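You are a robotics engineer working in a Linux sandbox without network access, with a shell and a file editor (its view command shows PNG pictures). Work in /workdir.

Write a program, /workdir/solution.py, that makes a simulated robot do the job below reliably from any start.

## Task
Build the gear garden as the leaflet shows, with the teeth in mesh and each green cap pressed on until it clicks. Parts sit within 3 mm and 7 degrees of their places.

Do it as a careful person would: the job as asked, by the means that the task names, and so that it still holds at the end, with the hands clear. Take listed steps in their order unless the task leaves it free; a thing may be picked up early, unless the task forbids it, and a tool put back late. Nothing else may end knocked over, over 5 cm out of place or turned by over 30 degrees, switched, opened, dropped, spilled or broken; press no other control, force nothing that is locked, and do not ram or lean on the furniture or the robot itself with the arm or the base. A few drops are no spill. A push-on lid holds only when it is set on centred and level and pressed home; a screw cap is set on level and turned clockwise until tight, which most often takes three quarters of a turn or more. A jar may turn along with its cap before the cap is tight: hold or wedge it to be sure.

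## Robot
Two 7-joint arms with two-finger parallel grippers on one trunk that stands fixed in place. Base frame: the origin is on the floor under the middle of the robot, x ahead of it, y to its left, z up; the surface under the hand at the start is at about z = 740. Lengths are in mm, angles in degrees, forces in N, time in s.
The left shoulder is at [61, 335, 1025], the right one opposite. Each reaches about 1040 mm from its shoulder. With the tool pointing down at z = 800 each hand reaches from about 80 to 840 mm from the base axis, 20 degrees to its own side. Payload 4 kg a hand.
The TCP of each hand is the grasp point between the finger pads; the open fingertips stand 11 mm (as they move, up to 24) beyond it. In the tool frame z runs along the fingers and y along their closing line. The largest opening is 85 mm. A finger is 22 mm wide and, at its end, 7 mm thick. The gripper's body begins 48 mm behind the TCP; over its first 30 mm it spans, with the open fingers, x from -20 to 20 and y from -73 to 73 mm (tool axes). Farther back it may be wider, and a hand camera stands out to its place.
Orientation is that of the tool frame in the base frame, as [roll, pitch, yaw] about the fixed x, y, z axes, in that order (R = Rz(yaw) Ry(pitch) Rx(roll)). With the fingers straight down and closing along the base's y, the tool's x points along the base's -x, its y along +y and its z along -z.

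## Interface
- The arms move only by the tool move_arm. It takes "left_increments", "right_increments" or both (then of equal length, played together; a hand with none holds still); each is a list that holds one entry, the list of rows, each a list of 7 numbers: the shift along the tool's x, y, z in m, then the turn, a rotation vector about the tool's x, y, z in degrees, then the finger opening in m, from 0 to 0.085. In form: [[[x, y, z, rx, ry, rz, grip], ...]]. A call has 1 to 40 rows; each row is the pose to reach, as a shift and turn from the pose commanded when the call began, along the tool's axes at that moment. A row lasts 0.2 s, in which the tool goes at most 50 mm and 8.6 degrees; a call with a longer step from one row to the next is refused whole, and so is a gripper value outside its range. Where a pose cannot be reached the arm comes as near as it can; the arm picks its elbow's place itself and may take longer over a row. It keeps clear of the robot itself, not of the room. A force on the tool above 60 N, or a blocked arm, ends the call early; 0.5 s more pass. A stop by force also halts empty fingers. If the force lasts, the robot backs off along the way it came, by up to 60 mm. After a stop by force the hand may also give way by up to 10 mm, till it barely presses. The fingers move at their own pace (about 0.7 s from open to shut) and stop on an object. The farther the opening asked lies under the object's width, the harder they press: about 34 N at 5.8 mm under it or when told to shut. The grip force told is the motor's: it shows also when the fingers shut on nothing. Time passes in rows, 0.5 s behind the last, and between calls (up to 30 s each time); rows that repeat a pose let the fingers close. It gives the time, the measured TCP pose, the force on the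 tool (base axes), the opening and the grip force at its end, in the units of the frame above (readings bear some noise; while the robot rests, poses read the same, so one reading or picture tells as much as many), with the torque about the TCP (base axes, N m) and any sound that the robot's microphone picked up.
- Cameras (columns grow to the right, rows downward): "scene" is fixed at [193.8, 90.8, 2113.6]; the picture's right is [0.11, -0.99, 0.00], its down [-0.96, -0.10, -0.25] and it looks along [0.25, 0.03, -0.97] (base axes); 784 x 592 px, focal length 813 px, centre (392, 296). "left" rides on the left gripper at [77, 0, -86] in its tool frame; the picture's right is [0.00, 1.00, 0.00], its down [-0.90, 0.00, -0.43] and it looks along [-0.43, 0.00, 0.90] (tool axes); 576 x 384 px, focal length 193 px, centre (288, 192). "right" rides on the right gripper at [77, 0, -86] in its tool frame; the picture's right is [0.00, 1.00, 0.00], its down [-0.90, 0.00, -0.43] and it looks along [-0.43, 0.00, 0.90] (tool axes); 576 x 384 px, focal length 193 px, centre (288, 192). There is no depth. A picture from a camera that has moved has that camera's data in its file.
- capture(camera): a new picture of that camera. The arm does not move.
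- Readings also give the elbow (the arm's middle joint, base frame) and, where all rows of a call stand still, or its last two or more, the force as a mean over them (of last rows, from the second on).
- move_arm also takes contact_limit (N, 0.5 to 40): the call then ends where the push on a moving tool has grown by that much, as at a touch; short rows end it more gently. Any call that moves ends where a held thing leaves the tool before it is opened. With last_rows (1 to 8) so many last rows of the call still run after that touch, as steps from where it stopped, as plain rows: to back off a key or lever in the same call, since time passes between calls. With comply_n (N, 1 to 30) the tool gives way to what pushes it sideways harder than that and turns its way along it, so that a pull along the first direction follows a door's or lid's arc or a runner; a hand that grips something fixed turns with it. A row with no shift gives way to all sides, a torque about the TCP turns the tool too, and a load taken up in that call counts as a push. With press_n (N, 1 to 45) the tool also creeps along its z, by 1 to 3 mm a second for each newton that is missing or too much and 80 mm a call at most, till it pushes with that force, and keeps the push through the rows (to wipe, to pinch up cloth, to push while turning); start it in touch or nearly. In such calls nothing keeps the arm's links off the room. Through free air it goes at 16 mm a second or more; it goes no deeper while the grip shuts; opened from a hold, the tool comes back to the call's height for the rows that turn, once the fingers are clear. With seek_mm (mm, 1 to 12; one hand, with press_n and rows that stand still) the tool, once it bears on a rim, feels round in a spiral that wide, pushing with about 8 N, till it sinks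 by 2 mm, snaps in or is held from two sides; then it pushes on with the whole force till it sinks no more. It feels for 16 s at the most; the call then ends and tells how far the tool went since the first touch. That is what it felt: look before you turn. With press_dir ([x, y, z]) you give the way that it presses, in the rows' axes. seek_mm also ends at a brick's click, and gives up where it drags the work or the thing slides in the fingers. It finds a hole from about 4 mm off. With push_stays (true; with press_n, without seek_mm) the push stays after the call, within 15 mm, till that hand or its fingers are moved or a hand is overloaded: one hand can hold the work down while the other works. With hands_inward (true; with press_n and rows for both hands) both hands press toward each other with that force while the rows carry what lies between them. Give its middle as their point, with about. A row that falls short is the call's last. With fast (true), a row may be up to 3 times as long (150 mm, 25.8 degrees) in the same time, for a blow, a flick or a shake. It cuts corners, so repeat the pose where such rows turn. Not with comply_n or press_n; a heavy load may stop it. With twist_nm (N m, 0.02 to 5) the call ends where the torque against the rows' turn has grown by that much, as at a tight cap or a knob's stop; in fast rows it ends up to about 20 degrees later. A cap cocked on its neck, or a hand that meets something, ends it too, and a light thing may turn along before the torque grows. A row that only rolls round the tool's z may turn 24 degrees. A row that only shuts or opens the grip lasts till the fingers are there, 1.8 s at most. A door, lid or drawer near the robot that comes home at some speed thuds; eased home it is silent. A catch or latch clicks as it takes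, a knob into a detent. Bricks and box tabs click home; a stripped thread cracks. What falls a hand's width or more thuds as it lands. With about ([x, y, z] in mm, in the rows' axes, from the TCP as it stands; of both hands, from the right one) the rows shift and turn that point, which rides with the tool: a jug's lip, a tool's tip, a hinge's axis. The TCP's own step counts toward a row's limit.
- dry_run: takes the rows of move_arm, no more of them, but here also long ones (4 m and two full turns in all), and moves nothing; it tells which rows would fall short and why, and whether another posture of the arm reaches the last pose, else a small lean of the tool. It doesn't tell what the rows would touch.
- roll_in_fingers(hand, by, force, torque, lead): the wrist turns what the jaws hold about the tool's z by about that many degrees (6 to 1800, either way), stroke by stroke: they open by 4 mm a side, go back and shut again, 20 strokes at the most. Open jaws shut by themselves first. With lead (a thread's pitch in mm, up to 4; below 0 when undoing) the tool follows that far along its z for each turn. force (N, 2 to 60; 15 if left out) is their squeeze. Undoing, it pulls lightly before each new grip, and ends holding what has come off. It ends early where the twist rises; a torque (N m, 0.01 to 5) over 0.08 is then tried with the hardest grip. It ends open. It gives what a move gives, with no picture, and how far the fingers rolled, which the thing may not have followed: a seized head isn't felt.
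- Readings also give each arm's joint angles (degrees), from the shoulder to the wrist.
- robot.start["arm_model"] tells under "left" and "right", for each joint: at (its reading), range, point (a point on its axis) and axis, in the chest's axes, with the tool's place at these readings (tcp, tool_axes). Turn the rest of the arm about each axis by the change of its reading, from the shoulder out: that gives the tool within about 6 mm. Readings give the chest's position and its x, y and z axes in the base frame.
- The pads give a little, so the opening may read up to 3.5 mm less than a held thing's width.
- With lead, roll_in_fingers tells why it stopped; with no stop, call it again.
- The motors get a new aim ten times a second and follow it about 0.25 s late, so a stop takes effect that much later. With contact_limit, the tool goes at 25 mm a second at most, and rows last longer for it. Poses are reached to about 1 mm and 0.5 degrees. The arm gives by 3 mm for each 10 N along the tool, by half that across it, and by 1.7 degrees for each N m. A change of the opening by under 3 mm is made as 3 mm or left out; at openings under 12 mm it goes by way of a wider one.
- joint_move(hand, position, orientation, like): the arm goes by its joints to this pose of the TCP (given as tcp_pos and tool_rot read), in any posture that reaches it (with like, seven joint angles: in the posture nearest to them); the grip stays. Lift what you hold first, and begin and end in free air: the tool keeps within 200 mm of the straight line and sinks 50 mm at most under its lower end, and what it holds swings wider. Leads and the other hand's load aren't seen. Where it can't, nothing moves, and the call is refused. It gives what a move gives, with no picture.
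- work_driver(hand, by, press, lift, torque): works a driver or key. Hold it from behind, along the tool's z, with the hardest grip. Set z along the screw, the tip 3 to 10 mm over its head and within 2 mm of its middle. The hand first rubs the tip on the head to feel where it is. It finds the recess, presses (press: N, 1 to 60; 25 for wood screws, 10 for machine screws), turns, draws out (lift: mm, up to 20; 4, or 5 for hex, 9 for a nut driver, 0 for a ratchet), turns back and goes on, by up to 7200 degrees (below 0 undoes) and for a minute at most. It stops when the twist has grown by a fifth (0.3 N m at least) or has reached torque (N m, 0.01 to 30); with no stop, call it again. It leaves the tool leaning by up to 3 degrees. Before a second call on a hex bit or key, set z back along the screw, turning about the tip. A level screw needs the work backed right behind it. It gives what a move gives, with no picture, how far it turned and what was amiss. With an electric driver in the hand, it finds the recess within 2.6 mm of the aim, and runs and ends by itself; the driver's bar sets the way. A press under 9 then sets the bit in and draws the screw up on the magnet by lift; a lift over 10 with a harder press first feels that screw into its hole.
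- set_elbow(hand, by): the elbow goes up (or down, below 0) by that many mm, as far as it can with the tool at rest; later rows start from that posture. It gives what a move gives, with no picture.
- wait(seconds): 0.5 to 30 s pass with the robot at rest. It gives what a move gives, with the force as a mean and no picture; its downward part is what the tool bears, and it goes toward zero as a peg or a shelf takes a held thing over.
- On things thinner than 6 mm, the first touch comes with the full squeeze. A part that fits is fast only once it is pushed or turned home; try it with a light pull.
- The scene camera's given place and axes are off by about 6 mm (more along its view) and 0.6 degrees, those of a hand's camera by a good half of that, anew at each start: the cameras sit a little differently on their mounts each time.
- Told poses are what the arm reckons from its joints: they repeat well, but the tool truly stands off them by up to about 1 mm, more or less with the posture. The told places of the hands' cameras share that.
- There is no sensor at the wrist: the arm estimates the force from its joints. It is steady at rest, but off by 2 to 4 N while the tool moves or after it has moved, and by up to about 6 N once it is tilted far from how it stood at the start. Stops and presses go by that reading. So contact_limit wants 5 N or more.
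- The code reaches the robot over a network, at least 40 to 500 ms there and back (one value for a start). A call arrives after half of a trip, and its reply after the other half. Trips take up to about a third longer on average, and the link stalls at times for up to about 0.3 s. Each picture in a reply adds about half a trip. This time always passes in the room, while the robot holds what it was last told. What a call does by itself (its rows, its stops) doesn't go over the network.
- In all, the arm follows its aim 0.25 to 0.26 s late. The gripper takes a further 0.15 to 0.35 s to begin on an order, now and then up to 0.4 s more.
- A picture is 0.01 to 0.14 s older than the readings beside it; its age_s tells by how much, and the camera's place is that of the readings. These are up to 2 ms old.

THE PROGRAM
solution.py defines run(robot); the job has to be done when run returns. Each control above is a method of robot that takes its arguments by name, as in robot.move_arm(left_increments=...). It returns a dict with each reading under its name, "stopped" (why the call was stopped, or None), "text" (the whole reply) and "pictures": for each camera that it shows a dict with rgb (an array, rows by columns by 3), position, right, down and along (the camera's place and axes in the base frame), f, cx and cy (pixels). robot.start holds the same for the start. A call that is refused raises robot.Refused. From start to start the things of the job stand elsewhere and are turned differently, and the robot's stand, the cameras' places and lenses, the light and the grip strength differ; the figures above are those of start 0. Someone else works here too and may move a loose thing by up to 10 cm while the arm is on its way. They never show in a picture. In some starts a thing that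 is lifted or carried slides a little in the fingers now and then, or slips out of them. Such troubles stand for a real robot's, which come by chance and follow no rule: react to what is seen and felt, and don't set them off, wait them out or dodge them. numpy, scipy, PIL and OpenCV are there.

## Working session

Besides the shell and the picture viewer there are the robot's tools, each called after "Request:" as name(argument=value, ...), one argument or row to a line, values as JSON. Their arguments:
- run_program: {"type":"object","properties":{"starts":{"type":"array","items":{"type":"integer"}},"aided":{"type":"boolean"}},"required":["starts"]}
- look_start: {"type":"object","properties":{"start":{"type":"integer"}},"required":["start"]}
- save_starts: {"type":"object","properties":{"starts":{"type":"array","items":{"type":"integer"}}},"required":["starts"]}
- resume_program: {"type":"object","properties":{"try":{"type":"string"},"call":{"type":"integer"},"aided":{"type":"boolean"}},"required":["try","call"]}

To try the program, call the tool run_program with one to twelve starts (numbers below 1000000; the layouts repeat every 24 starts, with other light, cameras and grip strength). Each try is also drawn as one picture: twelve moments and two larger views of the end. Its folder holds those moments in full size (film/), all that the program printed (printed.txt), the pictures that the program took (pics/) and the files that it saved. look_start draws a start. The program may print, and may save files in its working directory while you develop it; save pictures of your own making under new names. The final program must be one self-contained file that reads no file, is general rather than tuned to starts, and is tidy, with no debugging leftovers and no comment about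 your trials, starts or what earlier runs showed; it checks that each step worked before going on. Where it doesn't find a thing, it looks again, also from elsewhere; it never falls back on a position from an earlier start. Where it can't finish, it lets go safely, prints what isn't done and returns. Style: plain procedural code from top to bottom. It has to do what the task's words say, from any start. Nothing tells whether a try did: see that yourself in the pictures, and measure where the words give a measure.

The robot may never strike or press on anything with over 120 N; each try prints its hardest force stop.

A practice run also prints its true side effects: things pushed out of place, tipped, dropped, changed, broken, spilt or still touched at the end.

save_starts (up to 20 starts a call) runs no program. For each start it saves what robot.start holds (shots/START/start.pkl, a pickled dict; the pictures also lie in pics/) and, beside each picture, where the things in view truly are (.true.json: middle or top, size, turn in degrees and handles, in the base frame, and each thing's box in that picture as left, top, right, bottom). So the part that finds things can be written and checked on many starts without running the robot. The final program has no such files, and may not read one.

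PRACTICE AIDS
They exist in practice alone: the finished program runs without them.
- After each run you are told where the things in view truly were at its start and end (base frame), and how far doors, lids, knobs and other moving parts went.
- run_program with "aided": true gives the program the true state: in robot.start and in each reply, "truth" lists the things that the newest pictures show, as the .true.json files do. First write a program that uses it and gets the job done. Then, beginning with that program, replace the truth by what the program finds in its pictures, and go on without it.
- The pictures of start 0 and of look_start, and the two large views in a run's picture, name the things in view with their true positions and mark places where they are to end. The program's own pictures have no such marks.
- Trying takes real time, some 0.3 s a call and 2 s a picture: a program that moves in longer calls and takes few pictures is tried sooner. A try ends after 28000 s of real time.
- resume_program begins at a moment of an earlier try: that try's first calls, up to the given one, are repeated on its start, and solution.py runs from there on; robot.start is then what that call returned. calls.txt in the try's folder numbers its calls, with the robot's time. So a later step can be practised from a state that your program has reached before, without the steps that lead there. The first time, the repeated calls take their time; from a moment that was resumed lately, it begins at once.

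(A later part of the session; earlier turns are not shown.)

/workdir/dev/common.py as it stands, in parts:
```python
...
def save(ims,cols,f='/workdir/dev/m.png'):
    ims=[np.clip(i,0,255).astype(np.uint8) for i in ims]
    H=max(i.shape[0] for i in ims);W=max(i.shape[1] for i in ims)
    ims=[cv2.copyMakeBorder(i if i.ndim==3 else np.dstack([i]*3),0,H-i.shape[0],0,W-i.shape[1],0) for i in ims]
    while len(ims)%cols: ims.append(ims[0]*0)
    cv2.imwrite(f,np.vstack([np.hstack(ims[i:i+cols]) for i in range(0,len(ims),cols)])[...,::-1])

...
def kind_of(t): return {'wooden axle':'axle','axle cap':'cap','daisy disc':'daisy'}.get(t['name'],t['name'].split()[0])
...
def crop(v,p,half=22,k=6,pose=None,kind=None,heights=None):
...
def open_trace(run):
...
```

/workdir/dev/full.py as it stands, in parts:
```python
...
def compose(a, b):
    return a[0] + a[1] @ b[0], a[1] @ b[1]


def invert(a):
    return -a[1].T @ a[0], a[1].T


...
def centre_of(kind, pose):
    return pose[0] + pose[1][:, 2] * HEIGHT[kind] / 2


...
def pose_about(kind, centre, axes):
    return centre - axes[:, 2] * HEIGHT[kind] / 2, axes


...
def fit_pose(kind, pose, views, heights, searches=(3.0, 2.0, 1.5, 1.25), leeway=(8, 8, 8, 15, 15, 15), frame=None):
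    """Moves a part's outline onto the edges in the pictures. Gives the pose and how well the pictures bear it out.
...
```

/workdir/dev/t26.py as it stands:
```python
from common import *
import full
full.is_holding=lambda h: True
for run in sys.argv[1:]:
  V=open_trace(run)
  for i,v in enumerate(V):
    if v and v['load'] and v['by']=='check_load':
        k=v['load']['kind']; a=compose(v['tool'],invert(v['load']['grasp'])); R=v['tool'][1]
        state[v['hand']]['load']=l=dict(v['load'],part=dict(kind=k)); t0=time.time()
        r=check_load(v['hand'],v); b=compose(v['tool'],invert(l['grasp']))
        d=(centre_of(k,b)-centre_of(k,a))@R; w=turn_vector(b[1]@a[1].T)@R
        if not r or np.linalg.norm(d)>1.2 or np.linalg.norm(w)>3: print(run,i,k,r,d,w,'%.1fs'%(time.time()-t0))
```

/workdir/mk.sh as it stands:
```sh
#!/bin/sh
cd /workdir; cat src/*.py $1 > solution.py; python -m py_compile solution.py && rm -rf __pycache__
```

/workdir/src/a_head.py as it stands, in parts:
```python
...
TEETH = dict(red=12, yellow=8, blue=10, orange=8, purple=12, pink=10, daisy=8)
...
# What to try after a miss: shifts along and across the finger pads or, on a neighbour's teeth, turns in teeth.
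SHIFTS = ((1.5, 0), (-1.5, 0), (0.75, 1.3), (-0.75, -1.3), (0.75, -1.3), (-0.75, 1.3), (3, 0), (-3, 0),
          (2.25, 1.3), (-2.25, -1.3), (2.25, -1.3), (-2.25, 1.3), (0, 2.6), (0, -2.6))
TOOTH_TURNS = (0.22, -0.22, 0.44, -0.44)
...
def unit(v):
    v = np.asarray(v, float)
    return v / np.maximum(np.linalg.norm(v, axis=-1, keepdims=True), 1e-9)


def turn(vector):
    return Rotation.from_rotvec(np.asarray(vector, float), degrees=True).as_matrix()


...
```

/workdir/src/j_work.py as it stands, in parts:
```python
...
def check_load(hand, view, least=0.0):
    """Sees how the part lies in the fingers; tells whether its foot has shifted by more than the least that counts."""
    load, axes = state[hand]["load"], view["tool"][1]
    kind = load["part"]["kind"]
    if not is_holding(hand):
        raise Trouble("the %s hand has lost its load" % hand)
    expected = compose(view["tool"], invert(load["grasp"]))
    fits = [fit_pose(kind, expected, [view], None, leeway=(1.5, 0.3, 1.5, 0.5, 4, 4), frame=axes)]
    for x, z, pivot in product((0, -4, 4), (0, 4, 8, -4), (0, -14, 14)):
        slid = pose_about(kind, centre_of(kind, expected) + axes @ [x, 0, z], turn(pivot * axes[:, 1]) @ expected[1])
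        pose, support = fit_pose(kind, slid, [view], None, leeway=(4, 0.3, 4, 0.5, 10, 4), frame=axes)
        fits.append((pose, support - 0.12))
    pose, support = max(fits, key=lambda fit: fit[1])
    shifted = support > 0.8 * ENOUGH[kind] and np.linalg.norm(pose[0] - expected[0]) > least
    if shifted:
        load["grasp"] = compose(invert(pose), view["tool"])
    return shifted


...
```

View /workdir/dev/m.png

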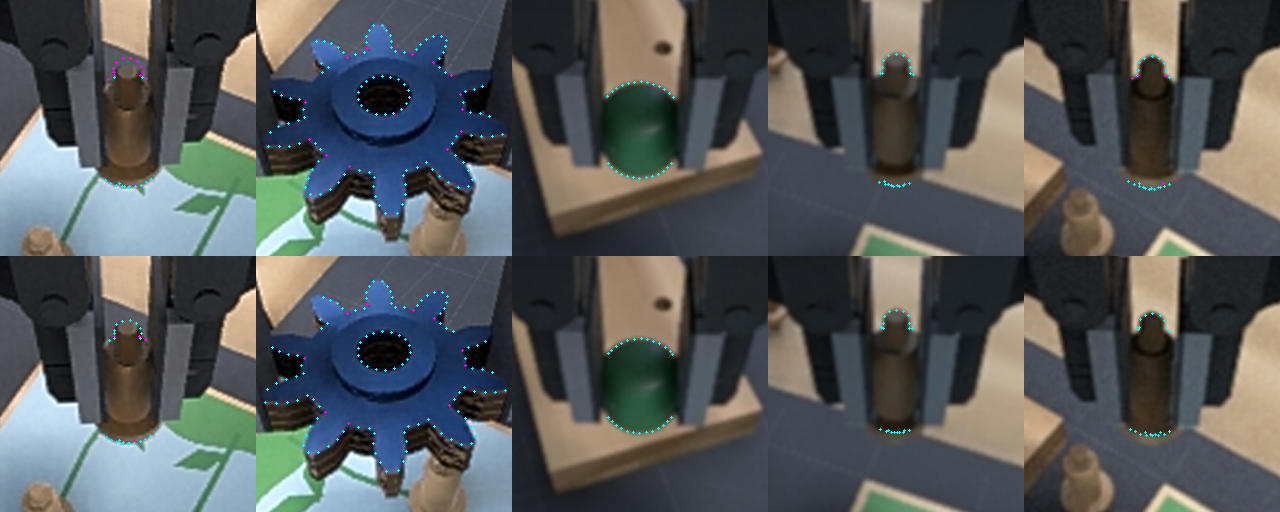

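```bash
cd /workdir; grep -B3 -A9 -E "in hand #(65|79) " runs/018_start6/log.txt | cut -c1-190; grep -h "in hand" runs/01[468]_start*/log.txt | grep -v "cap\|daisy" | awk -F'err' '{print $2}' | cut -c1-22 | tr '\n' ' '
```

```text
  324  334    refit #63 True 0.83 axle [668.   -8.9 775. ] t0 h81 err [-1.   0.1  1. ] t0
  324  335 PLAN axle left cost 1.3 pick [665.9  -8.2 794.8] lean 5^ side -19 open 21.8 | place [613.9 109.3 802.7] lean 5^ side 30 4 
  334  343    grip 0.0 -> 12.1 26.2
  339  349    in hand #65 12.1 axle [565.1  81.4 853.3] t0 h-87 err [-1.9 -0.6  1.3] t1 | moved [ 0.4 -0.   0.2] [-0.   1.5  0. ]
  339  349    seat 4 offset [-0.9  0.3  0. ]
  347  358    lower short 0.7 xy [0.3 0.2] F [ 2.1 -0.6  2.8]
  354  366    refit #67 True 0.71 axle [615.3 110.8 782.1] t0 h24 err [-0.7 -0.2 -0.9] t0
  360  372    refit #69 True 0.80 axle [735.3  44.6 773.5] t0 h22 err [-0.7 -0.4 -0.5] t0
  373  384    refit #71 True 0.74 axle [735.6  44.5 774.1] t0 h13 err [-0.4 -0.5  0.1] t0
  373  385 PLAN axle right cost 2.2 pick [727.9  41.3 795.4] lean 20^ side 23 open 21.8 | place [599.9 190.  803.8] lean 20^ side 10 2 
  385  393    grip 0.0 -> 11.6 26.8
  389  399    in hand #73 11.6 axle [576.5 186.2 852.6] t0 h-80 err [-1.5 -0.8 -1.4] t1 | moved [0.1 0.  0.2] [-0.  -1.4 -0.2]
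  389  399    seat 2 offset [-0.4  0.4  0. ]
--
  421  436    refit #77 True 0.74 blue [416.  461.9 747.5] t0 h21 err [-0.  -0.1 -0.5] t0 yaw -0.2
  421  437 PLAN blue left cost 5.1 pick [416.  461.9 761.7] lean 0v side 21 open 66.0 | place [607.5 191.7 797.1] lean 0^ side -60 2 
  433  446    grip 53.5 -> 55.9 17.0
  438  454    in hand #79 55.6 blue [567.5 260.2 836.9] t0 h-60 err [-0.5 -0.8 -5.1] t0 yaw 0.1 | moved [-1.5 -0.1 -2.7] [-0.  -0.7 -0.1]
  438  454    seat 2 offset [ 0.2 -0.7 -0. ]
  444  460    lower short 22.7 xy [0.4 0.6] F [ 0.6 -0.2  2.2]
  447  465    lower short 22.8 xy [-0.4 -0.1] F [1.5 0.2 2.2]
  451  472    lower short -0.4 xy [-0.1  0.4] F [0.9 1.2 1.7]
  458  480    refit #81 True 0.66 blue [607.9 191.3 781.8] t0 h-60 err [-0.1 -0.7 -1.2] t0 yaw -0.4
  463  486    refit #83 True 0.79 yellow [740.6 358.4 761. ] t0 h7 err [-0.4 -0.6  0. ] t0 yaw 0.0
  471  493    refit #85 True 0.79 yellow [740.2 359.  759.6] t0 h7 err [-0.8 -0.  -1.4] t0 yaw 0.1
  482  502    refit #87 True 0.77 yellow [741.1 358.7 759.5] t0 h7 err [ 0.1 -0.3 -1.5] t0 yaw -0.0
  482  503 PLAN yellow left cost 4.1 pick [741.1 358.7 785.2] lean 0^ side 147 open 34.0 | place [623.2 234.9 812.6] lean 0^ side -9 1 
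 [-0.3 -1.1 -0.1] t0  [-0.4 -0.2 -0. ] t1  [-0.1 -0.2  0.2] t0  [-0.7 -0.  -1.5] t0  [-0.9 -0.5  1. ] t0  [-1.1 -1.   0.9] t1  [-1.9 -0.9 -0.2] t7  [-1.4 -1.5 -1.8] t7  [-0.4 -0.7 -0.4] t0 y  [-0.  -0.1  1. ] t99   [ 0.7 -0.1  0. ] t1 |  [-0.5 -0.1 -0.1] t2 |  [ 1.  -0.2  0.8] t1 |  [ 0.1 -0.8  0.1] t0 |  [0.1 0.7 1.3] t1 | mo  [ 0.3 -1.8  0.7] t0 |  [-0.5 -0.4  0.8] t0 |  [-0.8 -0.8 -0.4] t0 |  [-1.3 -0.1 -1.7] t0 |  [-0.9 -0.2 -0.1] t0 |  [-1.  -0.9 -0.5] t0 |  [-0.3 -0.5 -0.9] t1 |  [-0.  -1.  -0.2] t0 y  [-0.8 -1.6 -1.7] t0 y  [-0.4 -1.   0.1] t0 y  [-0.3 -0.7  0.8] t0 y  [-1.2 -0.5  0.3] t0 y  [-1.3 -1.1 -0.5] t0 y  [-0.1 -0.   1.3] t99   [ 0.8 -0.3  0.1] t2 |  [0.1 0.6 0.5] t1 | mo  [ 0.7 -0.9  1.1] t1 |  [-0.1 -1.2 -0.3] t1 |  [-0.1  0.5  0.9] t0 |  [-0.6 -0.4 -0.5] t0 |  [-0.3 -0.4 -0.4] t0 |  [-0.7 -0.1 -0.9] t0 |  [-0.6 -0.4 -0.8] t0 |  [-1.9 -0.6  1.3] t1 |  [-1.5 -0.8 -1.4] t1 |  [-0.5 -0.8 -5.1] t0 y  [-0.7 -0.1 -1.3] t1 y  [-0.6 -1.2 -0.1] t0 y  [-0.5 -1.1 -0.4] t0 y  [-0.4 -0.8 -0.7] t0 y  [-0.4  0.3 -0.1] t0 y 
```

```bash
cd /workdir && python - <<'E'
def sub(f,a,b):
    s=open(f).read(); assert s.count(a)==1,(f,a,s.count(a)); open(f,'w').write(s.replace(a,b))
def between(f,a,b,new):
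    s=open(f).read(); i=s.index(a); j=s.index(b,i) if b else len(s); open(f,'w').write(s[:i]+new+s[j:])
J='src/j_work.py'
between(J,'    fits = [fit_pose(kind, expected','    shifted = support','''    middle = centre_of(kind, expected)
    along = unit(middle - view["at"])
    fits = []
    for across, depth, pivot in product(range(-10, 11, 2), (0, -5, 5) if kind in TEETH else (0,), (0, -14, 14)):
        slid = pose_about(kind, middle + across * np.cross(axes[:, 1], along) + depth * along, turn(pivot * axes[:, 1]) @ expected[1])
        pose, support = fit_pose(kind, slid, [view], None, (2.0, 1.5, 1.25), (1.5, 0.3, 1.5, 0.5, 3, 4), axes)
        fits.append((pose, support - 0.03 * bool(across) - 0.03 * bool(depth) - bool(pivot) * (0.25 if kind == "cap" else 0.15)))
    pose, support = max(fits, key=lambda fit: fit[1])
''')
sub('src/a_head.py','''(3, 0), (-3, 0),
          (2.25, 1.3)''','''(3, 0), (-3, 0),
          (4.5, 0), (-4.5, 0), (2.25, 1.3)''')
E
cd dev; python t26.py 018_start6 018_start0 016_start6 016_start0 014_start6
```

```text
018_start6 79 blue True [ 0.64 -0.02 -5.21] [-0.07  0.53 -0.27] 0.2s
016_start6 143 daisy False [0. 0. 0.] [0. 0. 0.] 0.2s
014_start6 75 axle True [1.66 0.02 1.23] [-0.02 -1.04 -0.42] 0.1s
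```

```bash
cd /workdir && ./mk.sh dev/trace.py && nproc
```

```text
2
```

Request:
run_program(
  starts=[0,3,4,9,10,19],
  aided=true,
)

```text
start 0: the program ran to its end; ended at 1884 s after 1797 calls; force stops 0; side effects: none; picture: runs/020_start0/film.png
truly, at the start (base frame, mm): wooden axle middle [415.0, -84.0, 748.0], turned 11.0 degrees; red gear middle [631.0, 475.0, 770.0], turned -90.0 degrees; wooden axle middle [441.0, -70.0, 748.0], turned 175.0 degrees; yellow gear middle [638.0, 364.0, 761.0], turned 35.0 degrees; wooden axle middle [525.0, -5.0, 774.0], turned 16.0 degrees; blue gear middle [464.0, 420.0, 756.0], turned 54.0 degrees; wooden axle middle [704.0, -128.0, 774.0], turned -110.0 degrees; orange gear middle [366.0, 160.0, 752.0], turned -141.0 degrees; wooden axle middle [485.0, -193.0, 774.0], turned 83.0 degrees; purple gear middle [763.0, 398.0, 761.0], turned 103.0 degrees; wooden axle middle [628.0, -105.0, 757.0], turned 54.0 degrees; pink gear middle [773.0, 232.0, 761.0], turned -117.0 degrees; daisy disc middle [763.0, -95.0, 765.0], turned -90.0 degrees; axle cap middle [713.0, 37.0, 757.0], turned -146.0 degrees; axle cap middle [690.0, -59.0, 757.0], turned -36.0 degrees; axle cap middle [750.0, 53.0, 757.0], turned -85.0 degrees
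truly, at the end (base frame, mm): red gear middle [585.0, 268.0, 796.0], turned -67.0 degrees; yellow gear middle [624.0, 236.0, 787.0], turned -67.0 degrees; blue gear middle [609.0, 193.0, 783.0], turned 127.0 degrees; orange gear middle [638.0, 157.0, 787.0], turned 158.0 degrees; purple gear middle [617.0, 111.0, 787.0], turned 77.0 degrees; pink gear middle [591.0, 62.0, 787.0], turned -82.0 degrees; daisy disc middle [609.0, 193.0, 795.0], turned 10.0 degrees; axle cap middle [608.0, 193.0, 809.0], turned -140.0 degrees; axle cap middle [617.0, 111.0, 809.0], turned -24.0 degrees; axle cap middle [624.0, 236.0, 809.0], turned -110.0 degrees; axle cap middle [590.0, 62.0, 809.0], turned -24.0 degrees; axle cap middle [585.0, 268.0, 809.0], turned -98.0 degrees; axle cap middle [638.0, 157.0, 809.0], turned -14.0 degrees; yellow t-shirt middle [570.0, -475.0, 762.0], its own corners (two of the hem, then the upper outer ends) [[520.0, -498.0, 743.0], [574.0, -469.0, 742.0], [603.0, -537.0, 741.0], [526.0, -360.0, 741.0]], the middle of its top edge [615.0, -440.0, 742.0], 22% lying open; towel middle [534.0, 690.0, 764.0], its own corners [[489.0, 815.0, 741.0], [589.0, 708.0, 741.0], [419.0, 608.0, 745.0], [560.0, 799.0, 767.0]], 16% lying open; axle holder middle [548.0, -97.0, 759.0], turned -90.0 degrees
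Setback: no way was found to fetch the blue gear
Setback: no way was found to fetch the blue gear
Setback: no way was found to fetch the blue gear
Setback: no way was found to fetch the blue gear
Setback: no way was found to fetch the blue gear
Setback: no way was found to fetch the blue gear
Setback: no way was found to fetch the blue gear
Setback: no way was found to fetch the blue gear
Setback: no way was found to fetch the blue gear
Not done: blue gear (1 not in place)

start 3: the program ran to its end; ended at 2216 s after 1962 calls; force stops 0; side effects: none; picture: runs/020_start3/film.png
truly, at the start (base frame, mm): wooden axle middle [523.0, -52.0, 781.0], turned -90.0 degrees; red gear middle [474.0, 481.0, 770.0], turned -103.0 degrees; wooden axle middle [423.0, -93.0, 765.0], turned 25.0 degrees; yellow gear middle [752.0, 138.0, 761.0], turned -93.0 degrees; wooden axle middle [580.0, -252.0, 748.0], turned 17.0 degrees; blue gear middle [775.0, 362.0, 757.0], turned -35.0 degrees; wooden axle middle [434.0, -161.0, 765.0], turned 148.0 degrees; orange gear middle [449.0, 267.0, 757.0], turned -108.0 degrees; wooden axle middle [450.0, -19.0, 765.0], turned -77.0 degrees; purple gear middle [731.0, 516.0, 761.0], turned 34.0 degrees; wooden axle middle [711.0, -191.0, 774.0], turned -159.0 degrees; pink gear middle [640.0, 439.0, 761.0], turned 6.0 degrees; daisy disc middle [763.0, -95.0, 765.0], turned -90.0 degrees; axle cap middle [618.0, -153.0, 757.0], turned 85.0 degrees; axle cap middle [766.0, -209.0, 750.0], turned 4.0 degrees; axle cap middle [754.0, -11.0, 757.0], turned -171.0 degrees
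truly, at the end (base frame, mm): red gear middle [586.0, 269.0, 796.0], turned -101.0 degrees; yellow gear middle [625.0, 235.0, 787.0], turned -63.0 degrees; blue gear middle [609.0, 192.0, 783.0], turned -95.0 degrees; orange gear middle [639.0, 157.0, 787.0], turned -104.0 degrees; purple gear middle [616.0, 111.0, 787.0], turned -80.0 degrees; pink gear middle [590.0, 61.0, 787.0], turned -37.0 degrees; daisy disc middle [609.0, 193.0, 795.0], turned 11.0 degrees; axle cap middle [616.0, 111.0, 809.0], turned 104.0 degrees; axle cap middle [609.0, 192.0, 809.0], turned -104.0 degrees; axle cap middle [638.0, 157.0, 809.0], turned 160.0 degrees; axle cap middle [585.0, 268.0, 809.0], turned -109.0 degrees; axle cap middle [624.0, 235.0, 809.0], turned 43.0 degrees; axle cap middle [590.0, 61.0, 809.0], turned -80.0 degrees; yellow t-shirt middle [570.0, -475.0, 762.0], its own corners (two of the hem, then the upper outer ends) [[520.0, -498.0, 743.0], [574.0, -469.0, 742.0], [603.0, -537.0, 741.0], [526.0, -360.0, 741.0]], the middle of its top edge [615.0, -440.0, 742.0], 22% lying open; towel middle [534.0, 690.0, 764.0], its own corners [[489.0, 815.0, 741.0], [589.0, 708.0, 741.0], [419.0, 608.0, 745.0], [560.0, 799.0, 767.0]], 16% lying open; axle holder middle [548.0, -97.0, 759.0], turned -90.0 degrees
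Setback: the left hand has lost its load
Setback: no way was found to fetch the blue gear
Setback: no way was found to fetch the blue gear
Setback: no way was found to fetch the blue gear
Setback: no way was found to fetch the blue gear
Setback: no way was found to fetch the blue gear
Setback: no way was found to fetch the blue gear
Setback: no way was found to fetch the blue gear
Setback: no way was found to fetch the blue gear
Setback: no way was found to fetch the blue gear
Not done: blue gear (1 not in place)

start 4: the program ran to its end; ended at 987 s after 538 calls; force stops 0; side effects: none; picture: runs/020_start4/film.png
truly, at the start (base frame, mm): wooden axle middle [522.0, -3.0, 763.0], turned 108.0 degrees; red gear middle [631.0, 475.0, 770.0], turned -90.0 degrees; wooden axle middle [472.0, -72.0, 774.0], turned 149.0 degrees; yellow gear middle [755.0, 109.0, 761.0], turned 61.0 degrees; wooden axle middle [763.0, 25.0, 774.0], turned 151.0 degrees; blue gear middle [509.0, 473.0, 757.0], turned -8.0 degrees; wooden axle middle [709.0, 244.0, 774.0], turned 77.0 degrees; orange gear middle [561.0, 359.0, 761.0], turned 95.0 degrees; wooden axle middle [579.0, -244.0, 748.0], turned -167.0 degrees; purple gear middle [771.0, 495.0, 761.0], turned -82.0 degrees; wooden axle middle [702.0, -112.0, 774.0], turned -5.0 degrees; pink gear middle [755.0, 337.0, 761.0], turned 152.0 degrees; daisy disc middle [763.0, -95.0, 765.0], turned -90.0 degrees; axle cap middle [649.0, -176.0, 757.0], turned -155.0 degrees; axle cap middle [480.0, -193.0, 757.0], turned -97.0 degrees; axle cap middle [656.0, -79.0, 757.0], turned -51.0 degrees
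truly, at the end (base frame, mm): wooden axle middle [609.0, 193.0, 783.0], turned 101.0 degrees; red gear middle [631.0, 475.0, 770.0], turned -90.0 degrees; wooden axle middle [585.0, 268.0, 783.0], turned 146.0 degrees; yellow gear middle [755.0, 108.0, 761.0], turned 61.0 degrees; wooden axle middle [638.0, 158.0, 783.0], turned -171.0 degrees; blue gear middle [609.0, 193.0, 783.0], turned 0.0 degrees; wooden axle middle [616.0, 111.0, 783.0], turned 27.0 degrees; orange gear middle [561.0, 359.0, 761.0], turned 95.0 degrees; wooden axle middle [624.0, 235.0, 783.0], turned -110.0 degrees; purple gear middle [771.0, 495.0, 761.0], turned -82.0 degrees; wooden axle middle [590.0, 62.0, 783.0], turned 4.0 degrees; pink gear middle [755.0, 337.0, 761.0], turned 152.0 degrees; daisy disc middle [763.0, -95.0, 765.0], turned -90.0 degrees; axle cap middle [649.0, -176.0, 757.0], turned -155.0 degrees; axle cap middle [480.0, -193.0, 757.0], turned -97.0 degrees; axle cap middle [656.0, -79.0, 757.0], turned -51.0 degrees
Setback: the left hand did not get hold of the yellow gear
Setback: the left hand did not get hold of the yellow gear
Setback: the left hand did not get hold of the yellow gear
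Setback: the left hand did not get hold of the yellow gear
Setback: the left hand did not get hold of the yellow gear
Setback: the left hand did not get hold of the yellow gear
Setback: the right hand did not get hold of the yellow gear
Setback: the left hand did not get hold of the yellow gear
Setback: the left hand did not get hold of the yellow gear
Setback: the right hand did not get hold of the yellow gear
Not done: yellow gear (1 not in place), red gear (1 not in place), orange gear (1 not in place), purple gear (1 not in place), pink gear (1 not in place), daisy (1 not in place), cap (6 not in place)

start 9: the program ran to its end; ended at 1123 s after 746 calls; force stops 0; side effects: none; picture: runs/020_start9/film.png
truly, at the start (base frame, mm): wooden axle middle [454.0, 27.0, 753.0], turned 160.0 degrees; red gear middle [497.0, 605.0, 770.0], turned 106.0 degrees; wooden axle middle [446.0, 43.0, 765.0], turned -58.0 degrees; yellow gear middle [756.0, 466.0, 761.0], turned 156.0 degrees; wooden axle middle [628.0, 82.0, 757.0], turned -104.0 degrees; blue gear middle [623.0, 483.0, 757.0], turned 143.0 degrees; wooden axle middle [755.0, 59.0, 774.0], turned 134.0 degrees; orange gear middle [453.0, 349.0, 757.0], turned -67.0 degrees; wooden axle middle [519.0, 87.0, 774.0], turned -77.0 degrees; purple gear middle [691.0, 607.0, 761.0], turned -168.0 degrees; wooden axle middle [650.0, 73.0, 774.0], turned 103.0 degrees; pink gear middle [769.0, 314.0, 761.0], turned 123.0 degrees; daisy disc middle [763.0, 5.0, 765.0], turned -90.0 degrees; axle cap middle [778.0, -84.0, 757.0], turned -35.0 degrees; axle cap middle [621.0, -40.0, 757.0], turned -36.0 degrees; axle cap middle [725.0, 215.0, 757.0], turned 37.0 degrees
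truly, at the end (base frame, mm): red gear middle [585.0, 369.0, 796.0], turned 131.0 degrees; yellow gear middle [624.0, 336.0, 787.0], turned 130.0 degrees; blue gear middle [608.0, 292.0, 783.0], turned 148.0 degrees; orange gear middle [638.0, 257.0, 787.0], turned 175.0 degrees; purple gear middle [616.0, 211.0, 787.0], turned -143.0 degrees; wooden axle middle [585.0, 368.0, 783.0], turned 106.0 degrees; pink gear middle [590.0, 161.0, 787.0], turned 147.0 degrees; daisy disc middle [608.0, 293.0, 795.0], turned -140.0 degrees; axle cap middle [616.0, 211.0, 809.0], turned -10.0 degrees; axle cap middle [638.0, 257.0, 809.0], turned -35.0 degrees; axle cap middle [624.0, 335.0, 809.0], turned 37.0 degrees; axle cap middle [609.0, 292.0, 809.0], turned -5.0 degrees; axle cap middle [434.0, -59.0, 749.0], turned -104.0 degrees; axle cap middle [590.0, 161.0, 809.0], turned -105.0 degrees; yellow t-shirt middle [570.0, -375.0, 762.0], its own corners (two of the hem, then the upper outer ends) [[519.0, -398.0, 743.0], [574.0, -369.0, 742.0], [602.0, -437.0, 741.0], [526.0, -260.0, 741.0]], the middle of its top edge [615.0, -340.0, 742.0], 22% lying open; garden panel middle [593.0, 265.0, 760.0], turned -90.0 degrees
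Setback: the axle is not on its seat
Setback: no way was found to fetch the cap
Setback: no way was found to fetch the cap
Setback: no way was found to fetch the cap
Setback: no way was found to fetch the cap
Setback: no way was found to fetch the cap
Setback: no way was found to fetch the cap
Setback: no way was found to fetch the cap
Setback: no way was found to fetch the cap
Setback: no way was found to fetch the cap
Setback: no way was found to fetch the cap
Not done: cap (1 not in place)

start 10: the program ran to its end; ended at 817 s after 589 calls; force stops 0; side effects: none; picture: runs/020_start10/film.png
truly, at the start (base frame, mm): wooden axle middle [425.0, -93.0, 765.0], turned -60.0 degrees; red gear middle [631.0, 425.0, 770.0], turned -90.0 degrees; wooden axle middle [426.0, -134.0, 765.0], turned -115.0 degrees; yellow gear middle [758.0, 162.0, 761.0], turned 92.0 degrees; wooden axle middle [703.0, -254.0, 765.0], turned 147.0 degrees; blue gear middle [533.0, 342.0, 757.0], turned 68.0 degrees; wooden axle middle [565.0, -231.0, 763.0], turned -163.0 degrees; orange gear middle [411.0, 127.0, 752.0], turned 35.0 degrees; wooden axle middle [606.0, -136.0, 774.0], turned -117.0 degrees; purple gear middle [772.0, 382.0, 761.0], turned 110.0 degrees; wooden axle middle [739.0, -66.0, 774.0], turned 37.0 degrees; pink gear middle [626.0, 307.0, 761.0], turned -86.0 degrees; daisy disc middle [763.0, -145.0, 765.0], turned -90.0 degrees; axle cap middle [730.0, -6.0, 757.0], turned -21.0 degrees; axle cap middle [457.0, -237.0, 750.0], turned 90.0 degrees; axle cap middle [766.0, -204.0, 757.0], turned 170.0 degrees
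truly, at the end (base frame, mm): wooden axle middle [585.0, 218.0, 783.0], turned -56.0 degrees; red gear middle [585.0, 218.0, 796.0], turned 141.0 degrees; wooden axle middle [637.0, 107.0, 783.0], turned -114.0 degrees; yellow gear middle [623.0, 185.0, 787.0], turned -65.0 degrees; wooden axle middle [589.0, 12.0, 783.0], turned 150.0 degrees; blue gear middle [608.0, 143.0, 783.0], turned 16.0 degrees; wooden axle middle [623.0, 185.0, 783.0], turned -164.0 degrees; orange gear middle [637.0, 106.0, 787.0], turned -20.0 degrees; wooden axle middle [616.0, 61.0, 783.0], turned -86.0 degrees; purple gear middle [616.0, 61.0, 787.0], turned 136.0 degrees; wooden axle middle [608.0, 142.0, 783.0], turned 25.0 degrees; pink gear middle [589.0, 12.0, 787.0], turned -44.0 degrees; daisy disc middle [608.0, 143.0, 795.0], turned -70.0 degrees; axle cap middle [730.0, -6.0, 757.0], turned -21.0 degrees; axle cap middle [457.0, -237.0, 750.0], turned 90.0 degrees; axle cap middle [766.0, -204.0, 757.0], turned 170.0 degrees
Setback: the left hand did not get hold of the orange gear
Setback: the left hand fell short of its goal
Setback: the left hand fell short of its goal
Setback: the left hand fell short of its goal
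Setback: the left hand fell short of its goal
Setback: the left hand fell short of its goal
Setback: the left hand fell short of its goal
Setback: the left hand fell short of its goal
Setback: the left hand fell short of its goal
Setback: the left hand fell short of its goal
Setback: the left hand fell short of its goal
Not done: cap (6 not in place)

start 19: the program ran to its end; ended at 461 s after 287 calls; force stops 0; side effects: none; picture: runs/020_start19/film.png
truly, at the start (base frame, mm): wooden axle middle [444.0, -140.0, 748.0], turned -179.0 degrees; red gear middle [580.0, 308.0, 770.0], turned 93.0 degrees; wooden axle middle [465.0, -145.0, 754.0], turned -70.0 degrees; yellow gear middle [671.0, 324.0, 761.0], turned 13.0 degrees; wooden axle middle [583.0, -54.0, 763.0], turned -177.0 degrees; blue gear middle [448.0, 392.0, 753.0], turned 11.0 degrees; wooden axle middle [774.0, 17.0, 774.0], turned -21.0 degrees; orange gear middle [395.0, 290.0, 752.0], turned -44.0 degrees; wooden axle middle [743.0, -82.0, 774.0], turned 0.0 degrees; purple gear middle [732.0, 465.0, 761.0], turned -125.0 degrees; wooden axle middle [426.0, -56.0, 765.0], turned -103.0 degrees; pink gear middle [747.0, 215.0, 761.0], turned -43.0 degrees; daisy disc middle [763.0, -145.0, 765.0], turned -90.0 degrees; axle cap middle [647.0, -196.0, 757.0], turned -48.0 degrees; axle cap middle [700.0, -108.0, 757.0], turned 139.0 degrees; axle cap middle [456.0, -241.0, 750.0], turned -82.0 degrees
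truly, at the end (base frame, mm): wooden axle middle [443.0, -140.0, 748.0], turned -177.0 degrees; red gear middle [580.0, 308.0, 770.0], turned 93.0 degrees; wooden axle middle [465.0, -146.0, 754.0], turned -67.0 degrees; yellow gear middle [671.0, 324.0, 761.0], turned 13.0 degrees; wooden axle middle [583.0, -54.0, 763.0], turned -177.0 degrees; blue gear middle [448.0, 392.0, 753.0], turned 11.0 degrees; wooden axle middle [774.0, 17.0, 774.0], turned -21.0 degrees; orange gear middle [395.0, 290.0, 752.0], turned -44.0 degrees; wooden axle middle [743.0, -82.0, 774.0], turned 0.0 degrees; purple gear middle [732.0, 465.0, 761.0], turned -125.0 degrees; wooden axle middle [426.0, -56.0, 765.0], turned -103.0 degrees; pink gear middle [747.0, 215.0, 761.0], turned -43.0 degrees; daisy disc middle [763.0, -145.0, 765.0], turned -90.0 degrees; axle cap middle [647.0, -196.0, 757.0], turned -48.0 degrees; axle cap middle [700.0, -108.0, 757.0], turned 139.0 degrees; axle cap middle [456.0, -241.0, 750.0], turned -82.0 degrees
Setback: the left hand touched something on its way to the axle
Setback: the left hand touched something on its way to the axle
Setback: the left hand touched something on its way to the axle
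Setback: the left hand touched something on its way to the axle
Setback: the left hand touched something on its way to the axle
Setback: the left hand touched something on its way to the axle
Setback: the left hand touched something on its way to the axle
Setback: the right hand touched something on its way to the axle
Setback: the right hand touched something on its way to the axle
Setback: the left hand touched something on its way to the axle
Not done: axle (6 not in place), blue gear (1 not in place), yellow gear (1 not in place), red gear (1 not in place), orange gear (1 not in place), purple gear (1 not in place), pink gear (1 not in place), daisy (1 not in place), cap (6 not in place)
```

```bash
cd /workdir; for s in 0 3; do echo == $s; grep -n -E "TROUBLE|forget|AGAIN|inspected|heard|send" runs/020_start$s/log.txt | grep -v "snap" | head -12 | cut -c1-200; done; echo == 4; grep -A14 -m1 "PLAN yellow" runs/020_start4/log.txt | cut -c1-190; grep grip runs/020_start4/log.txt | tail -12 | cut -c10- | tr '\n' ';'; echo; echo == 10; grep -B3 -A3 "TROUBLE" runs/020_start10/log.txt | head -24 | cut -c1-190; echo == 19; grep -v "found\|calib" runs/020_start19/log.txt | head -20 | cut -c1-190;  grep "found.*axle" runs/020_start19/log.txt | cut -c1-120
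```

```text
== 0
61:  310  350    forget axle [637.3 162.  789.3] t0 h85 err [-0.7  5.   6.3] t0 None
211:  858  865    forget cap [414.1 126.8 750.6] t0 h-33 None
238:  977 1017    forget blue [608.3 191.3 782.9] t0 h90 err [-0.7 -1.7 -0.1] t0 yaw -1.0 2
239:  988 1026 inspected
245: 1164 1169 TROUBLE in checked_plan no way was found to fetch the blue gear
248: 1252 1250 TROUBLE in checked_plan no way was found to fetch the blue gear
251: 1341 1329 TROUBLE in checked_plan no way was found to fetch the blue gear
254: 1431 1409 TROUBLE in checked_plan no way was found to fetch the blue gear
257: 1519 1487 TROUBLE in checked_plan no way was found to fetch the blue gear
260: 1610 1562 TROUBLE in checked_plan no way was found to fetch the blue gear
263: 1698 1635 TROUBLE in checked_plan no way was found to fetch the blue gear
266: 1787 1710 TROUBLE in checked_plan no way was found to fetch the blue gear
== 3
50:  287  314    forget axle [423.4 -92.9 764.1] t0 h-39 err [ 0.4  0.1 -0.9] t0 None
70:  389  404    forget axle [448.9 -19.2 764.2] t0 h-21 err [-1.1 -0.2 -0.8] t0 None
80:  479  493    in hand #111 11.6 axle [615.  110.8 851.2] t0 h141 err [-1.  -0.2 -2.8] t2 | moved [0. 0. 0.] [0. 0. 0.] AGAIN
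90:  521  529    send left {'contact_limit': 5.5} [607.4 193.5 846.9] F [0.7 0.3 0.7] gap 0.0 stopped in row 10 (left hand): the held thing left the tool; the commanded pose is now the measured one []
92:  523  531 TROUBLE in put_down the left hand has lost its load
93:  523  532    forget axle [593.  270.2 851.9] t0 h125 None
96:  562  565 inspected
110:  626  620    in hand #148 23.2 yellow [623.5 234.9 838.7] t0 h29 err [-0.5  0.9 -2.3] t0 yaw 0.5 | moved [0. 0. 0.] [0. 0. 0.] AGAIN
125:  691  682    in hand #162 22.8 orange [632.5 156.8 834.9] t0 h30 err [-5.5 -0.2 -6.1] t1 yaw -0.3 | moved [-3.1  0.1  4. ] [ 0.  -0.1  0.5] AGAIN
126:  694  686    in hand #163 22.8 orange [635.7 156.5 838.7] t0 h30 err [-4.3 -0.5 -5.3] t1 yaw 0.2 | moved [0. 0. 0.] [0. 0. 0.] AGAIN
140:  761  752    send left {} [639.  438.7 785.9] F [ 0.7 -0.9  0.7] gap 22.8 stopped in row 3 (left hand): the held thing left the tool; the commanded pose is now the measured one []
144:  769  761    in hand #177 22.8 pink [589.1  62.2 838.2] t0 h-38 err [-2.9  1.2 -5.8] t1 yaw -0.1 | moved [0. 0. 0.] [0. 0. 0.] AGAIN
== 4
  632  568 PLAN yellow left cost 4.2 pick [750.7 106.3 787.8] lean 10v side -154 open 34.0 | place [626.2 238.1 814.2] lean 10v side 54 1 
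  644  575    send left {} [750.9 105.9 787.4] F [ 0.2 -0.7  0.3] gap 31.2 stopped in row 3 (left hand): the held thing left the tool; the commanded pose is now the measured one []
  646  576 TROUBLE in pick_up the left hand did not get hold of the yellow gear
  664  587    refit #104 True 0.68 yellow [754.8 107.3 760.2] t0 h16 err [-0.2 -1.7 -0.8] t0 yaw 0.2
  664  589 PLAN yellow left cost 6.0 pick [749.1 101.4 788.2] lean 20^ side 46 open 34.0 | place [621.5 226.7 815. ] lean 20^ side 74 1 
  678  596 TROUBLE in pick_up the left hand did not get hold of the yellow gear
  695  608    refit #107 True 0.65 yellow [755.2 107.3 760. ] t0 h17 err [-0.8 -1.7 -1. ] t0 yaw 0.6
  695  609 PLAN yellow left cost 6.9 pick [745.4 104.4 788.1] lean 25^ side 17 open 34.0 | place [623.9 244.9 815.1] lean 25^ side -91 1 
  710  617 TROUBLE in pick_up the left hand did not get hold of the yellow gear
  728  629    refit #110 True 0.58 yellow [756.  107.6 761.2] t3 h16 err [ 0.  -1.4  0.2] t0 yaw 0.2
  742  638    refit #112 True 0.66 yellow [755.3 107.5 760.7] t0 h16 err [-0.7 -1.5 -0.3] t0 yaw 0.5
  742  639 PLAN yellow left cost 7.0 pick [747.9 114.6 788.8] lean 25^ side -44 open 34.0 | place [618.7 243.6 815.1] lean 25^ side -61 1 
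  758  648 TROUBLE in pick_up the left hand did not get hold of the yellow gear
  775  660    refit #115 True 0.63 yellow [755.1 107.8 761.3] t0 h16 err [-0.9 -1.2  0.3] t0 yaw 0.2
  775  661 PLAN yellow left cost 6.9 pick [749.1 113.5 789.3] lean 20v side 136 open 34.0 | place [631.  238.8 815. ] lean 20v side 29 1 
8    grip 0.0 -> 12.0 30.6;4    grip 0.0 -> 11.7 31.2;5    grip 0.0 -> 11.7 30.9;3    grip 0.0 -> 12.0 30.9;4    grip 0.0 -> 12.0 29.9;9    grip 0.0 -> 12.0 31.0;8    grip 0.0 -> 11.7 31.0;2    grip 53.5 -> 56.1 16.9;
== 10
  474  503    refit #103 True 0.72 orange [411.2 126.9 751.2] t0 h35 err [ 0.2 -0.1 -0.8] t0 yaw 0.2
  474  503 PLAN orange left cost 2.1 pick [411.2 126.9 776.9] lean 0v side -55 open 34.0 | place [637.7 106.9 812.9] lean 0v side -65 3 
  484  509    send left {} [410.8 127.2 777. ] F [1.9 2.2 2.6] gap 23.1 stopped in row 3 (left hand): the held thing left the tool; the commanded pose is now the measured one []
  486  510 TROUBLE in pick_up the left hand did not get hold of the orange gear
  496  517    refit #106 True 0.70 orange [410.8 126.9 751.3] t0 h35 err [-0.2 -0.1 -0.7] t0 yaw -0.0
  496  518 PLAN orange left cost 2.2 pick [410.8 126.9 777. ] lean 0^ side -5 open 34.0 | place [637.7 106.9 812.9] lean 0^ side -60 3 
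  506  523    grip 22.5 -> 23.1 1.0
--
  629  645    lower short -0.1 xy [ 0.2 -0.2] F [ 0.4 -1.7  0.7]
  635  652    refit #134 True 0.82 daisy [608.2 142.4 794.9] t0 h20 err [ 0.2 -0.6 -0.1] t0 yaw -0.2
  645  663    refit #136 True 0.62 cap [ 456.6 -237.4  749.8] t90 h-179 err [-0.4 -0.4 -0.2] t90
  657  672 TROUBLE in move the left hand fell short of its goal
  675  685 TROUBLE in move the left hand fell short of its goal
  691  696 TROUBLE in move the left hand fell short of its goal
  709  708 TROUBLE in move the left hand fell short of its goal
  725  718 TROUBLE in move the left hand fell short of its goal
  742  729 TROUBLE in move the left hand fell short of its goal
  758  740 TROUBLE in move the left hand fell short of its goal
  776  751 TROUBLE in move the left hand fell short of its goal
  793  762 TROUBLE in move the left hand fell short of its goal
  809  771 TROUBLE in move the left hand fell short of its goal
  817  776 end
== 19
  122  109 blocks [([516.0, -25.0], [676.0, 255.0], 771), ([470.0, -243.0], [956.0, 475.0], 749), ([506.0, -211.0], [590.0, -83.0], 770), ([829.0, -99.0], [1113.0, 327.0], 1000)]
  122  176 find_parts 21 views, to #38 missing {}
  158  195    refit #40 True 0.49 axle [426.1 -55.7 764.8] t0 h8 err [ 0.1  0.3 -0.2] t0
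  170  204    refit #42 True 0.53 axle [ 464.1 -146.4  755.8] t117 h-164 err [-0.9 -1.4  1.8] t118
  170  205 PLAN axle left cost 8.0 pick [ 441.  -153.1  767.4] lean 57^ side 16 open 21.8 | place [569.5  11.2 799. ] lean 60v side -180 5 
  178  210    lower short 15.2 xy [ 1.  -0.2] F [-0.1  1.1  1. ]
  178  210 TROUBLE in pick_up the left hand touched something on its way to the axle
  196  223    refit #45 True 0.58 axle [ 464.3 -146.7  754.4] t118 h-162 err [-0.7 -1.7  0.4] t118
  196  224 PLAN axle left cost 9.4 pick [ 443.7 -153.6  767.2] lean 48v side -162 open 21.8 | place [601.5  29.9 796. ] lean 70^ side -120 5 
  204  229    lower short 16.5 xy [ 1.2 -0.9] F [-1.3  0.4  1.3]
  204  229 TROUBLE in pick_up the left hand touched something on its way to the axle
  220  241    refit #48 True 0.55 axle [ 465.  -146.9  755.3] t120 h-161 err [ 0.  -1.9  1.3] t118
  220  242 PLAN axle left cost 12.7 pick [ 441.1 -155.   763.8] lean 65^ side 19 open 21.8 | place [570.7  11.2 800.3] lean 55v side -180 5 
  229  247    lower short 16.2 xy [ 0.1 -0.3] F [-0.7  1.   0.4]
  229  247 TROUBLE in pick_up the left hand touched something on its way to the axle
  250  265    refit #51 True 0.59 axle [ 465.4 -145.9  753.9] t119 h-162 err [ 0.4 -0.9 -0.1] t118
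  250  271 PLAN axle left cost 5.4 pick [ 452.8 -150.   772.4] lean 19^ side 18 open 21.8 | place [ 385.7 -153.5  770.1] lean 0^ side -90 None 
  262  277    lower short 12.5 xy [ 0.4 -0. ] F [-0.1  0.3  0.9]
  262  277 TROUBLE in pick_up the left hand touched something on its way to the axle
  282  295    refit #54 True 0.64 axle [ 464.8 -146.5  753.8] t118 h-161 err [-0.2 -0.5 -0.2] t118
  122  176   found 0.66 axle [582.7 -54.  764.6] t63 h90 err [-0.3  0.   1.6] t66
  122  176   found 0.64 axle [742.5 -81.8 774.8] t0 h-24 err [-0.5  0.2  0.8] t0
  122  176   found 0.60 axle [ 464.5 -144.6  753.8] t119 h-164 err [-0.5  0.4 -0.2] t118
  122  176   found 0.60 axle [390.9 308.8 765.4] t6 h32
  122  176   found 0.57 axle [774.9  15.9 773.6] t0 h141 err [ 0.9 -1.1 -0.4] t0
  122  176   found 0.44 axle [425.8 -56.9 765.5] t0 h-75 err [-0.2 -0.9  0.5] t0
```

```bash
cd /workdir; sed -n '76,97p;121,147p' runs/020_start3/log.txt | cut -c1-175 | grep -v "seat . offset"; cd dev; cat > t28.py <<'E'
from common import *
V=open_trace(sys.argv[1]); ims=[]
for i in map(int,sys.argv[2:]):
    v=V[i]; k=v['load']['kind']; a=compose(v['tool'],invert(v['load']['grasp'])); c=centre_of(k,a)
    T=[t for t in v['truth'] if kind_of(t)==k]; t=min(T,key=lambda t:np.linalg.norm(t['centre']-c)) if T else None
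    print(i,k,v['time'],v['tool'][0],'expected',c,'truth',t and (t['centre'],t['tilt']))
    ims.append(crop(v,c,36,4,a,k))
save(ims,5)
E
rm -f m.png; python t28.py 020_start3 161 162 163 176 177 147 148 110 111
```

```text
  464  480 PLAN axle left cost 0.9 pick [521.5 -51.9 798. ] lean 0v side -42 open 21.8 | place [615.2 110.7 800.8] lean 0v side -80 4 
  473  486    grip 0.0 -> 11.6 34.7
  478  491    in hand #110 11.6 axle [601. 190. 852.] t2 h-75 err [-1. -0. -2.] t0 | moved [-0.3 -0.   0.1] [-0.  -1.5 -0. ] 
  479  493    in hand #111 11.6 axle [615.  110.8 851.2] t0 h141 err [-1.  -0.2 -2.8] t2 | moved [0. 0. 0.] [0. 0. 0.] AGAIN
  485  499    lower short 11.9 xy [ 0.1 -0.7] F [ 0.  -0.1  0.5]
  488  501    lower short 11.9 xy [0.1 0.6] F [0.9 0.6 0.6]
  491  505    lower short 0.1 xy [ 0.3 -0.5] F [ 2.3 -0.8  1.2]
  498  510    refit #113 True 0.71 axle [614.5 110.9 781. ] t0 h-99 err [-1.5 -0.1 -2. ] t0
  502  514    refit #115 True 0.45 axle [448.5 -19.  764.4] t0 h87 err [-1.5 -0.  -0.6] t0
  502  514 PLAN axle left cost 0.9 pick [448.5 -19.  783.4] lean 0v side -63 open 21.8 | place [607.2 192.  800.8] lean 0v side -80 2 
  512  520    grip 0.0 -> 11.6 35.1
  516  525    in hand #117 11.6 axle [593.5 270.9 850.4] t1 h-69 err [-0.5 -0.1  0.4] t0 | moved [ 0.5 -0.   0.5] [-0.  -1.1 -0. ] 
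  521  529    send left {'contact_limit': 5.5} [607.4 193.5 846.9] F [0.7 0.3 0.7] gap 0.0 stopped in row 10 (left hand): the held thing left the tool; the commanded pose is n
  521  529    lower short 45.1 xy [0.2 0.4] F [0.7 0.3 0.7]
  523  531 TROUBLE in put_down the left hand has lost its load
  523  532    forget axle [593.  270.2 851.9] t0 h125 None
  538  546   found 0.70 axle [607.2 191.5 780.8] t0 h61 err [-0.8 -0.5 -2.2] t0
  538  546 find_parts 5 views, to #124 missing {}
  562  565 inspected
  571  571    refit #138 True 0.63 blue [774.5 361.3 754.9] t0 h1 err [-0.5 -0.7 -2.1] t0 yaw -0.2
  676  668 PLAN orange left cost 4.1 pick [445.2 266.6 782.9] lean 4^ side -3 open 34.0 | place [640.9 156.8 813.1] lean 10v side 0 3 
  686  674    grip 22.5 -> 22.8 1.1
  689  679    in hand #161 22.8 orange [532.1 156.  837.9] t0 h31 err [-1.9 -1.  -2.1] t1 yaw 0.6 | moved [0.1 0.  0.3] [ 0.   0.6 -0.1] 
  691  682    in hand #162 22.8 orange [632.5 156.8 834.9] t0 h30 err [-5.5 -0.2 -6.1] t1 yaw -0.3 | moved [-3.1  0.1  4. ] [ 0.  -0.1  0.5] AGAIN
  694  686    in hand #163 22.8 orange [635.7 156.5 838.7] t0 h30 err [-4.3 -0.5 -5.3] t1 yaw 0.2 | moved [0. 0. 0.] [0. 0. 0.] AGAIN
  699  695    lower short 3.8 xy [ 0.7 -0.3] F [ 1.  -0.5  1.7]
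  707  704    refit #165 True 0.61 orange [637.2 157.2 785.7] t0 h32 err [-0.8  0.2 -1.3] t0 yaw 0.6
  707  704    refit #165 True 0.49 blue [608.3 192.1 782.1] t0 h-60 err [-0.7  0.1 -0.9] t0 yaw 0.2
  712  709    refit #167 True 0.64 purple [729.9 515.  759.8] t0 h4 err [-1.1 -1.  -1.2] t0 yaw -0.3
  712  710 PLAN purple left cost 2.5 pick [727.9 514.5 786.4] lean 5^ side 14 open 34.0 | place [614.9 108.6 812.4] lean 5^ side 82 4 
  722  716    grip 22.5 -> 23.6 2.1
  727  722    in hand #169 23.6 purple [557.9 118.4 838.1] t1 h-18 err [-1.1 -0.6 -0.9] t0 yaw 0.2 | moved [0.5 0.  0.4] [-0.   0.9 -0.1] 
  738  735    lower short -0.2 xy [ 0.2 -0. ] F [ 1.1 -0.9  0.6]
  745  740    refit #172 True 0.57 purple [614.7 111.1 784.8] t0 h-110 err [-1.3  0.1 -2.2] t0 yaw 0.2
  745  740    refit #172 True 0.49 blue [608.1 192.3 781.4] t0 h-60 err [-0.9  0.3 -1.6] t0 yaw -0.1
  751  745    refit #174 True 0.56 pink [638.7 438.3 759.9] t0 h6 err [-1.3 -0.7 -1.1] t0 yaw -0.2
  751  746 PLAN pink left cost 1.8 pick [638.7 438.3 785.6] lean 0v side 6 open 34.0 | place [588.9  61.4 811.5] lean 0v side 70 5 
  761  752    send left {} [639.  438.7 785.9] F [ 0.7 -0.9  0.7] gap 22.8 stopped in row 3 (left hand): the held thing left the tool; the commanded pose is now the measured o
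  761  752    grip 22.5 -> 22.8 1.9
  766  758    in hand #176 22.8 pink [523.5 112.3 833.6] t1 h-38 err [-3.5  2.3 -5.4] t0 yaw -0.2 | moved [-2.3  0.1  4.5] [-0.  -0.6  0.1] 
  769  761    in hand #177 22.8 pink [589.1  62.2 838.2] t0 h-38 err [-2.9  1.2 -5.8] t1 yaw -0.1 | moved [0. 0. 0.] [0. 0. 0.] AGAIN
  774  766    lower short 19.1 xy [ 0.8 -1.2] F [ 0.  -0.3  2.8]
  778  775    lower short -0.4 xy [-0.6  1.2] F [-0.4  1.1  1.6]
  784  780    refit #179 True 0.57 pink [589.5  60.7 784.8] t0 h-37 err [-0.5 -0.3 -2.2] t0 yaw 0.1
161 orange 689.1 [536.5 156.1 865.3] expected [532.04 156.   838.26] truth ([534.0, 157.0, 840.0], 1)
162 orange 691.0 [640.9 156.9 865.6] expected [636.31 156.91 838.26] truth ([638.0, 157.0, 841.0], 1)
163 orange 693.8 [644.  156.7 869.4] expected [635.67 156.46 838.72] truth ([640.0, 157.0, 844.0], 1)
176 pink 766.2 [525.6 110.7 864. ] expected [525.33 110.91 838.04] truth ([527.0, 110.0, 839.0], 0)
177 pink 769.4 [591.   60.8 868.7] expected [589.07  62.21 838.23] truth ([592.0, 61.0, 844.0], 1)
147 yellow 623.8 [658.5 329.3 866.8] expected [659.87 332.64 838.65] truth ([660.0, 332.0, 841.0], 0)
148 yellow 625.8 [622.1 231.2 866.8] expected [623.47 234.86 838.73] truth ([624.0, 234.0, 841.0], 0)
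110 axle 477.7 [601.1 189.3 871.5] expected [601.   189.64 852.11] truth ([602.0, 190.0, 854.0], 0)
111 axle 479.2 [615.  110.7 870.7] expected [615.03 110.84 851.24] truth ([616.0, 111.0, 854.0], 2)
```

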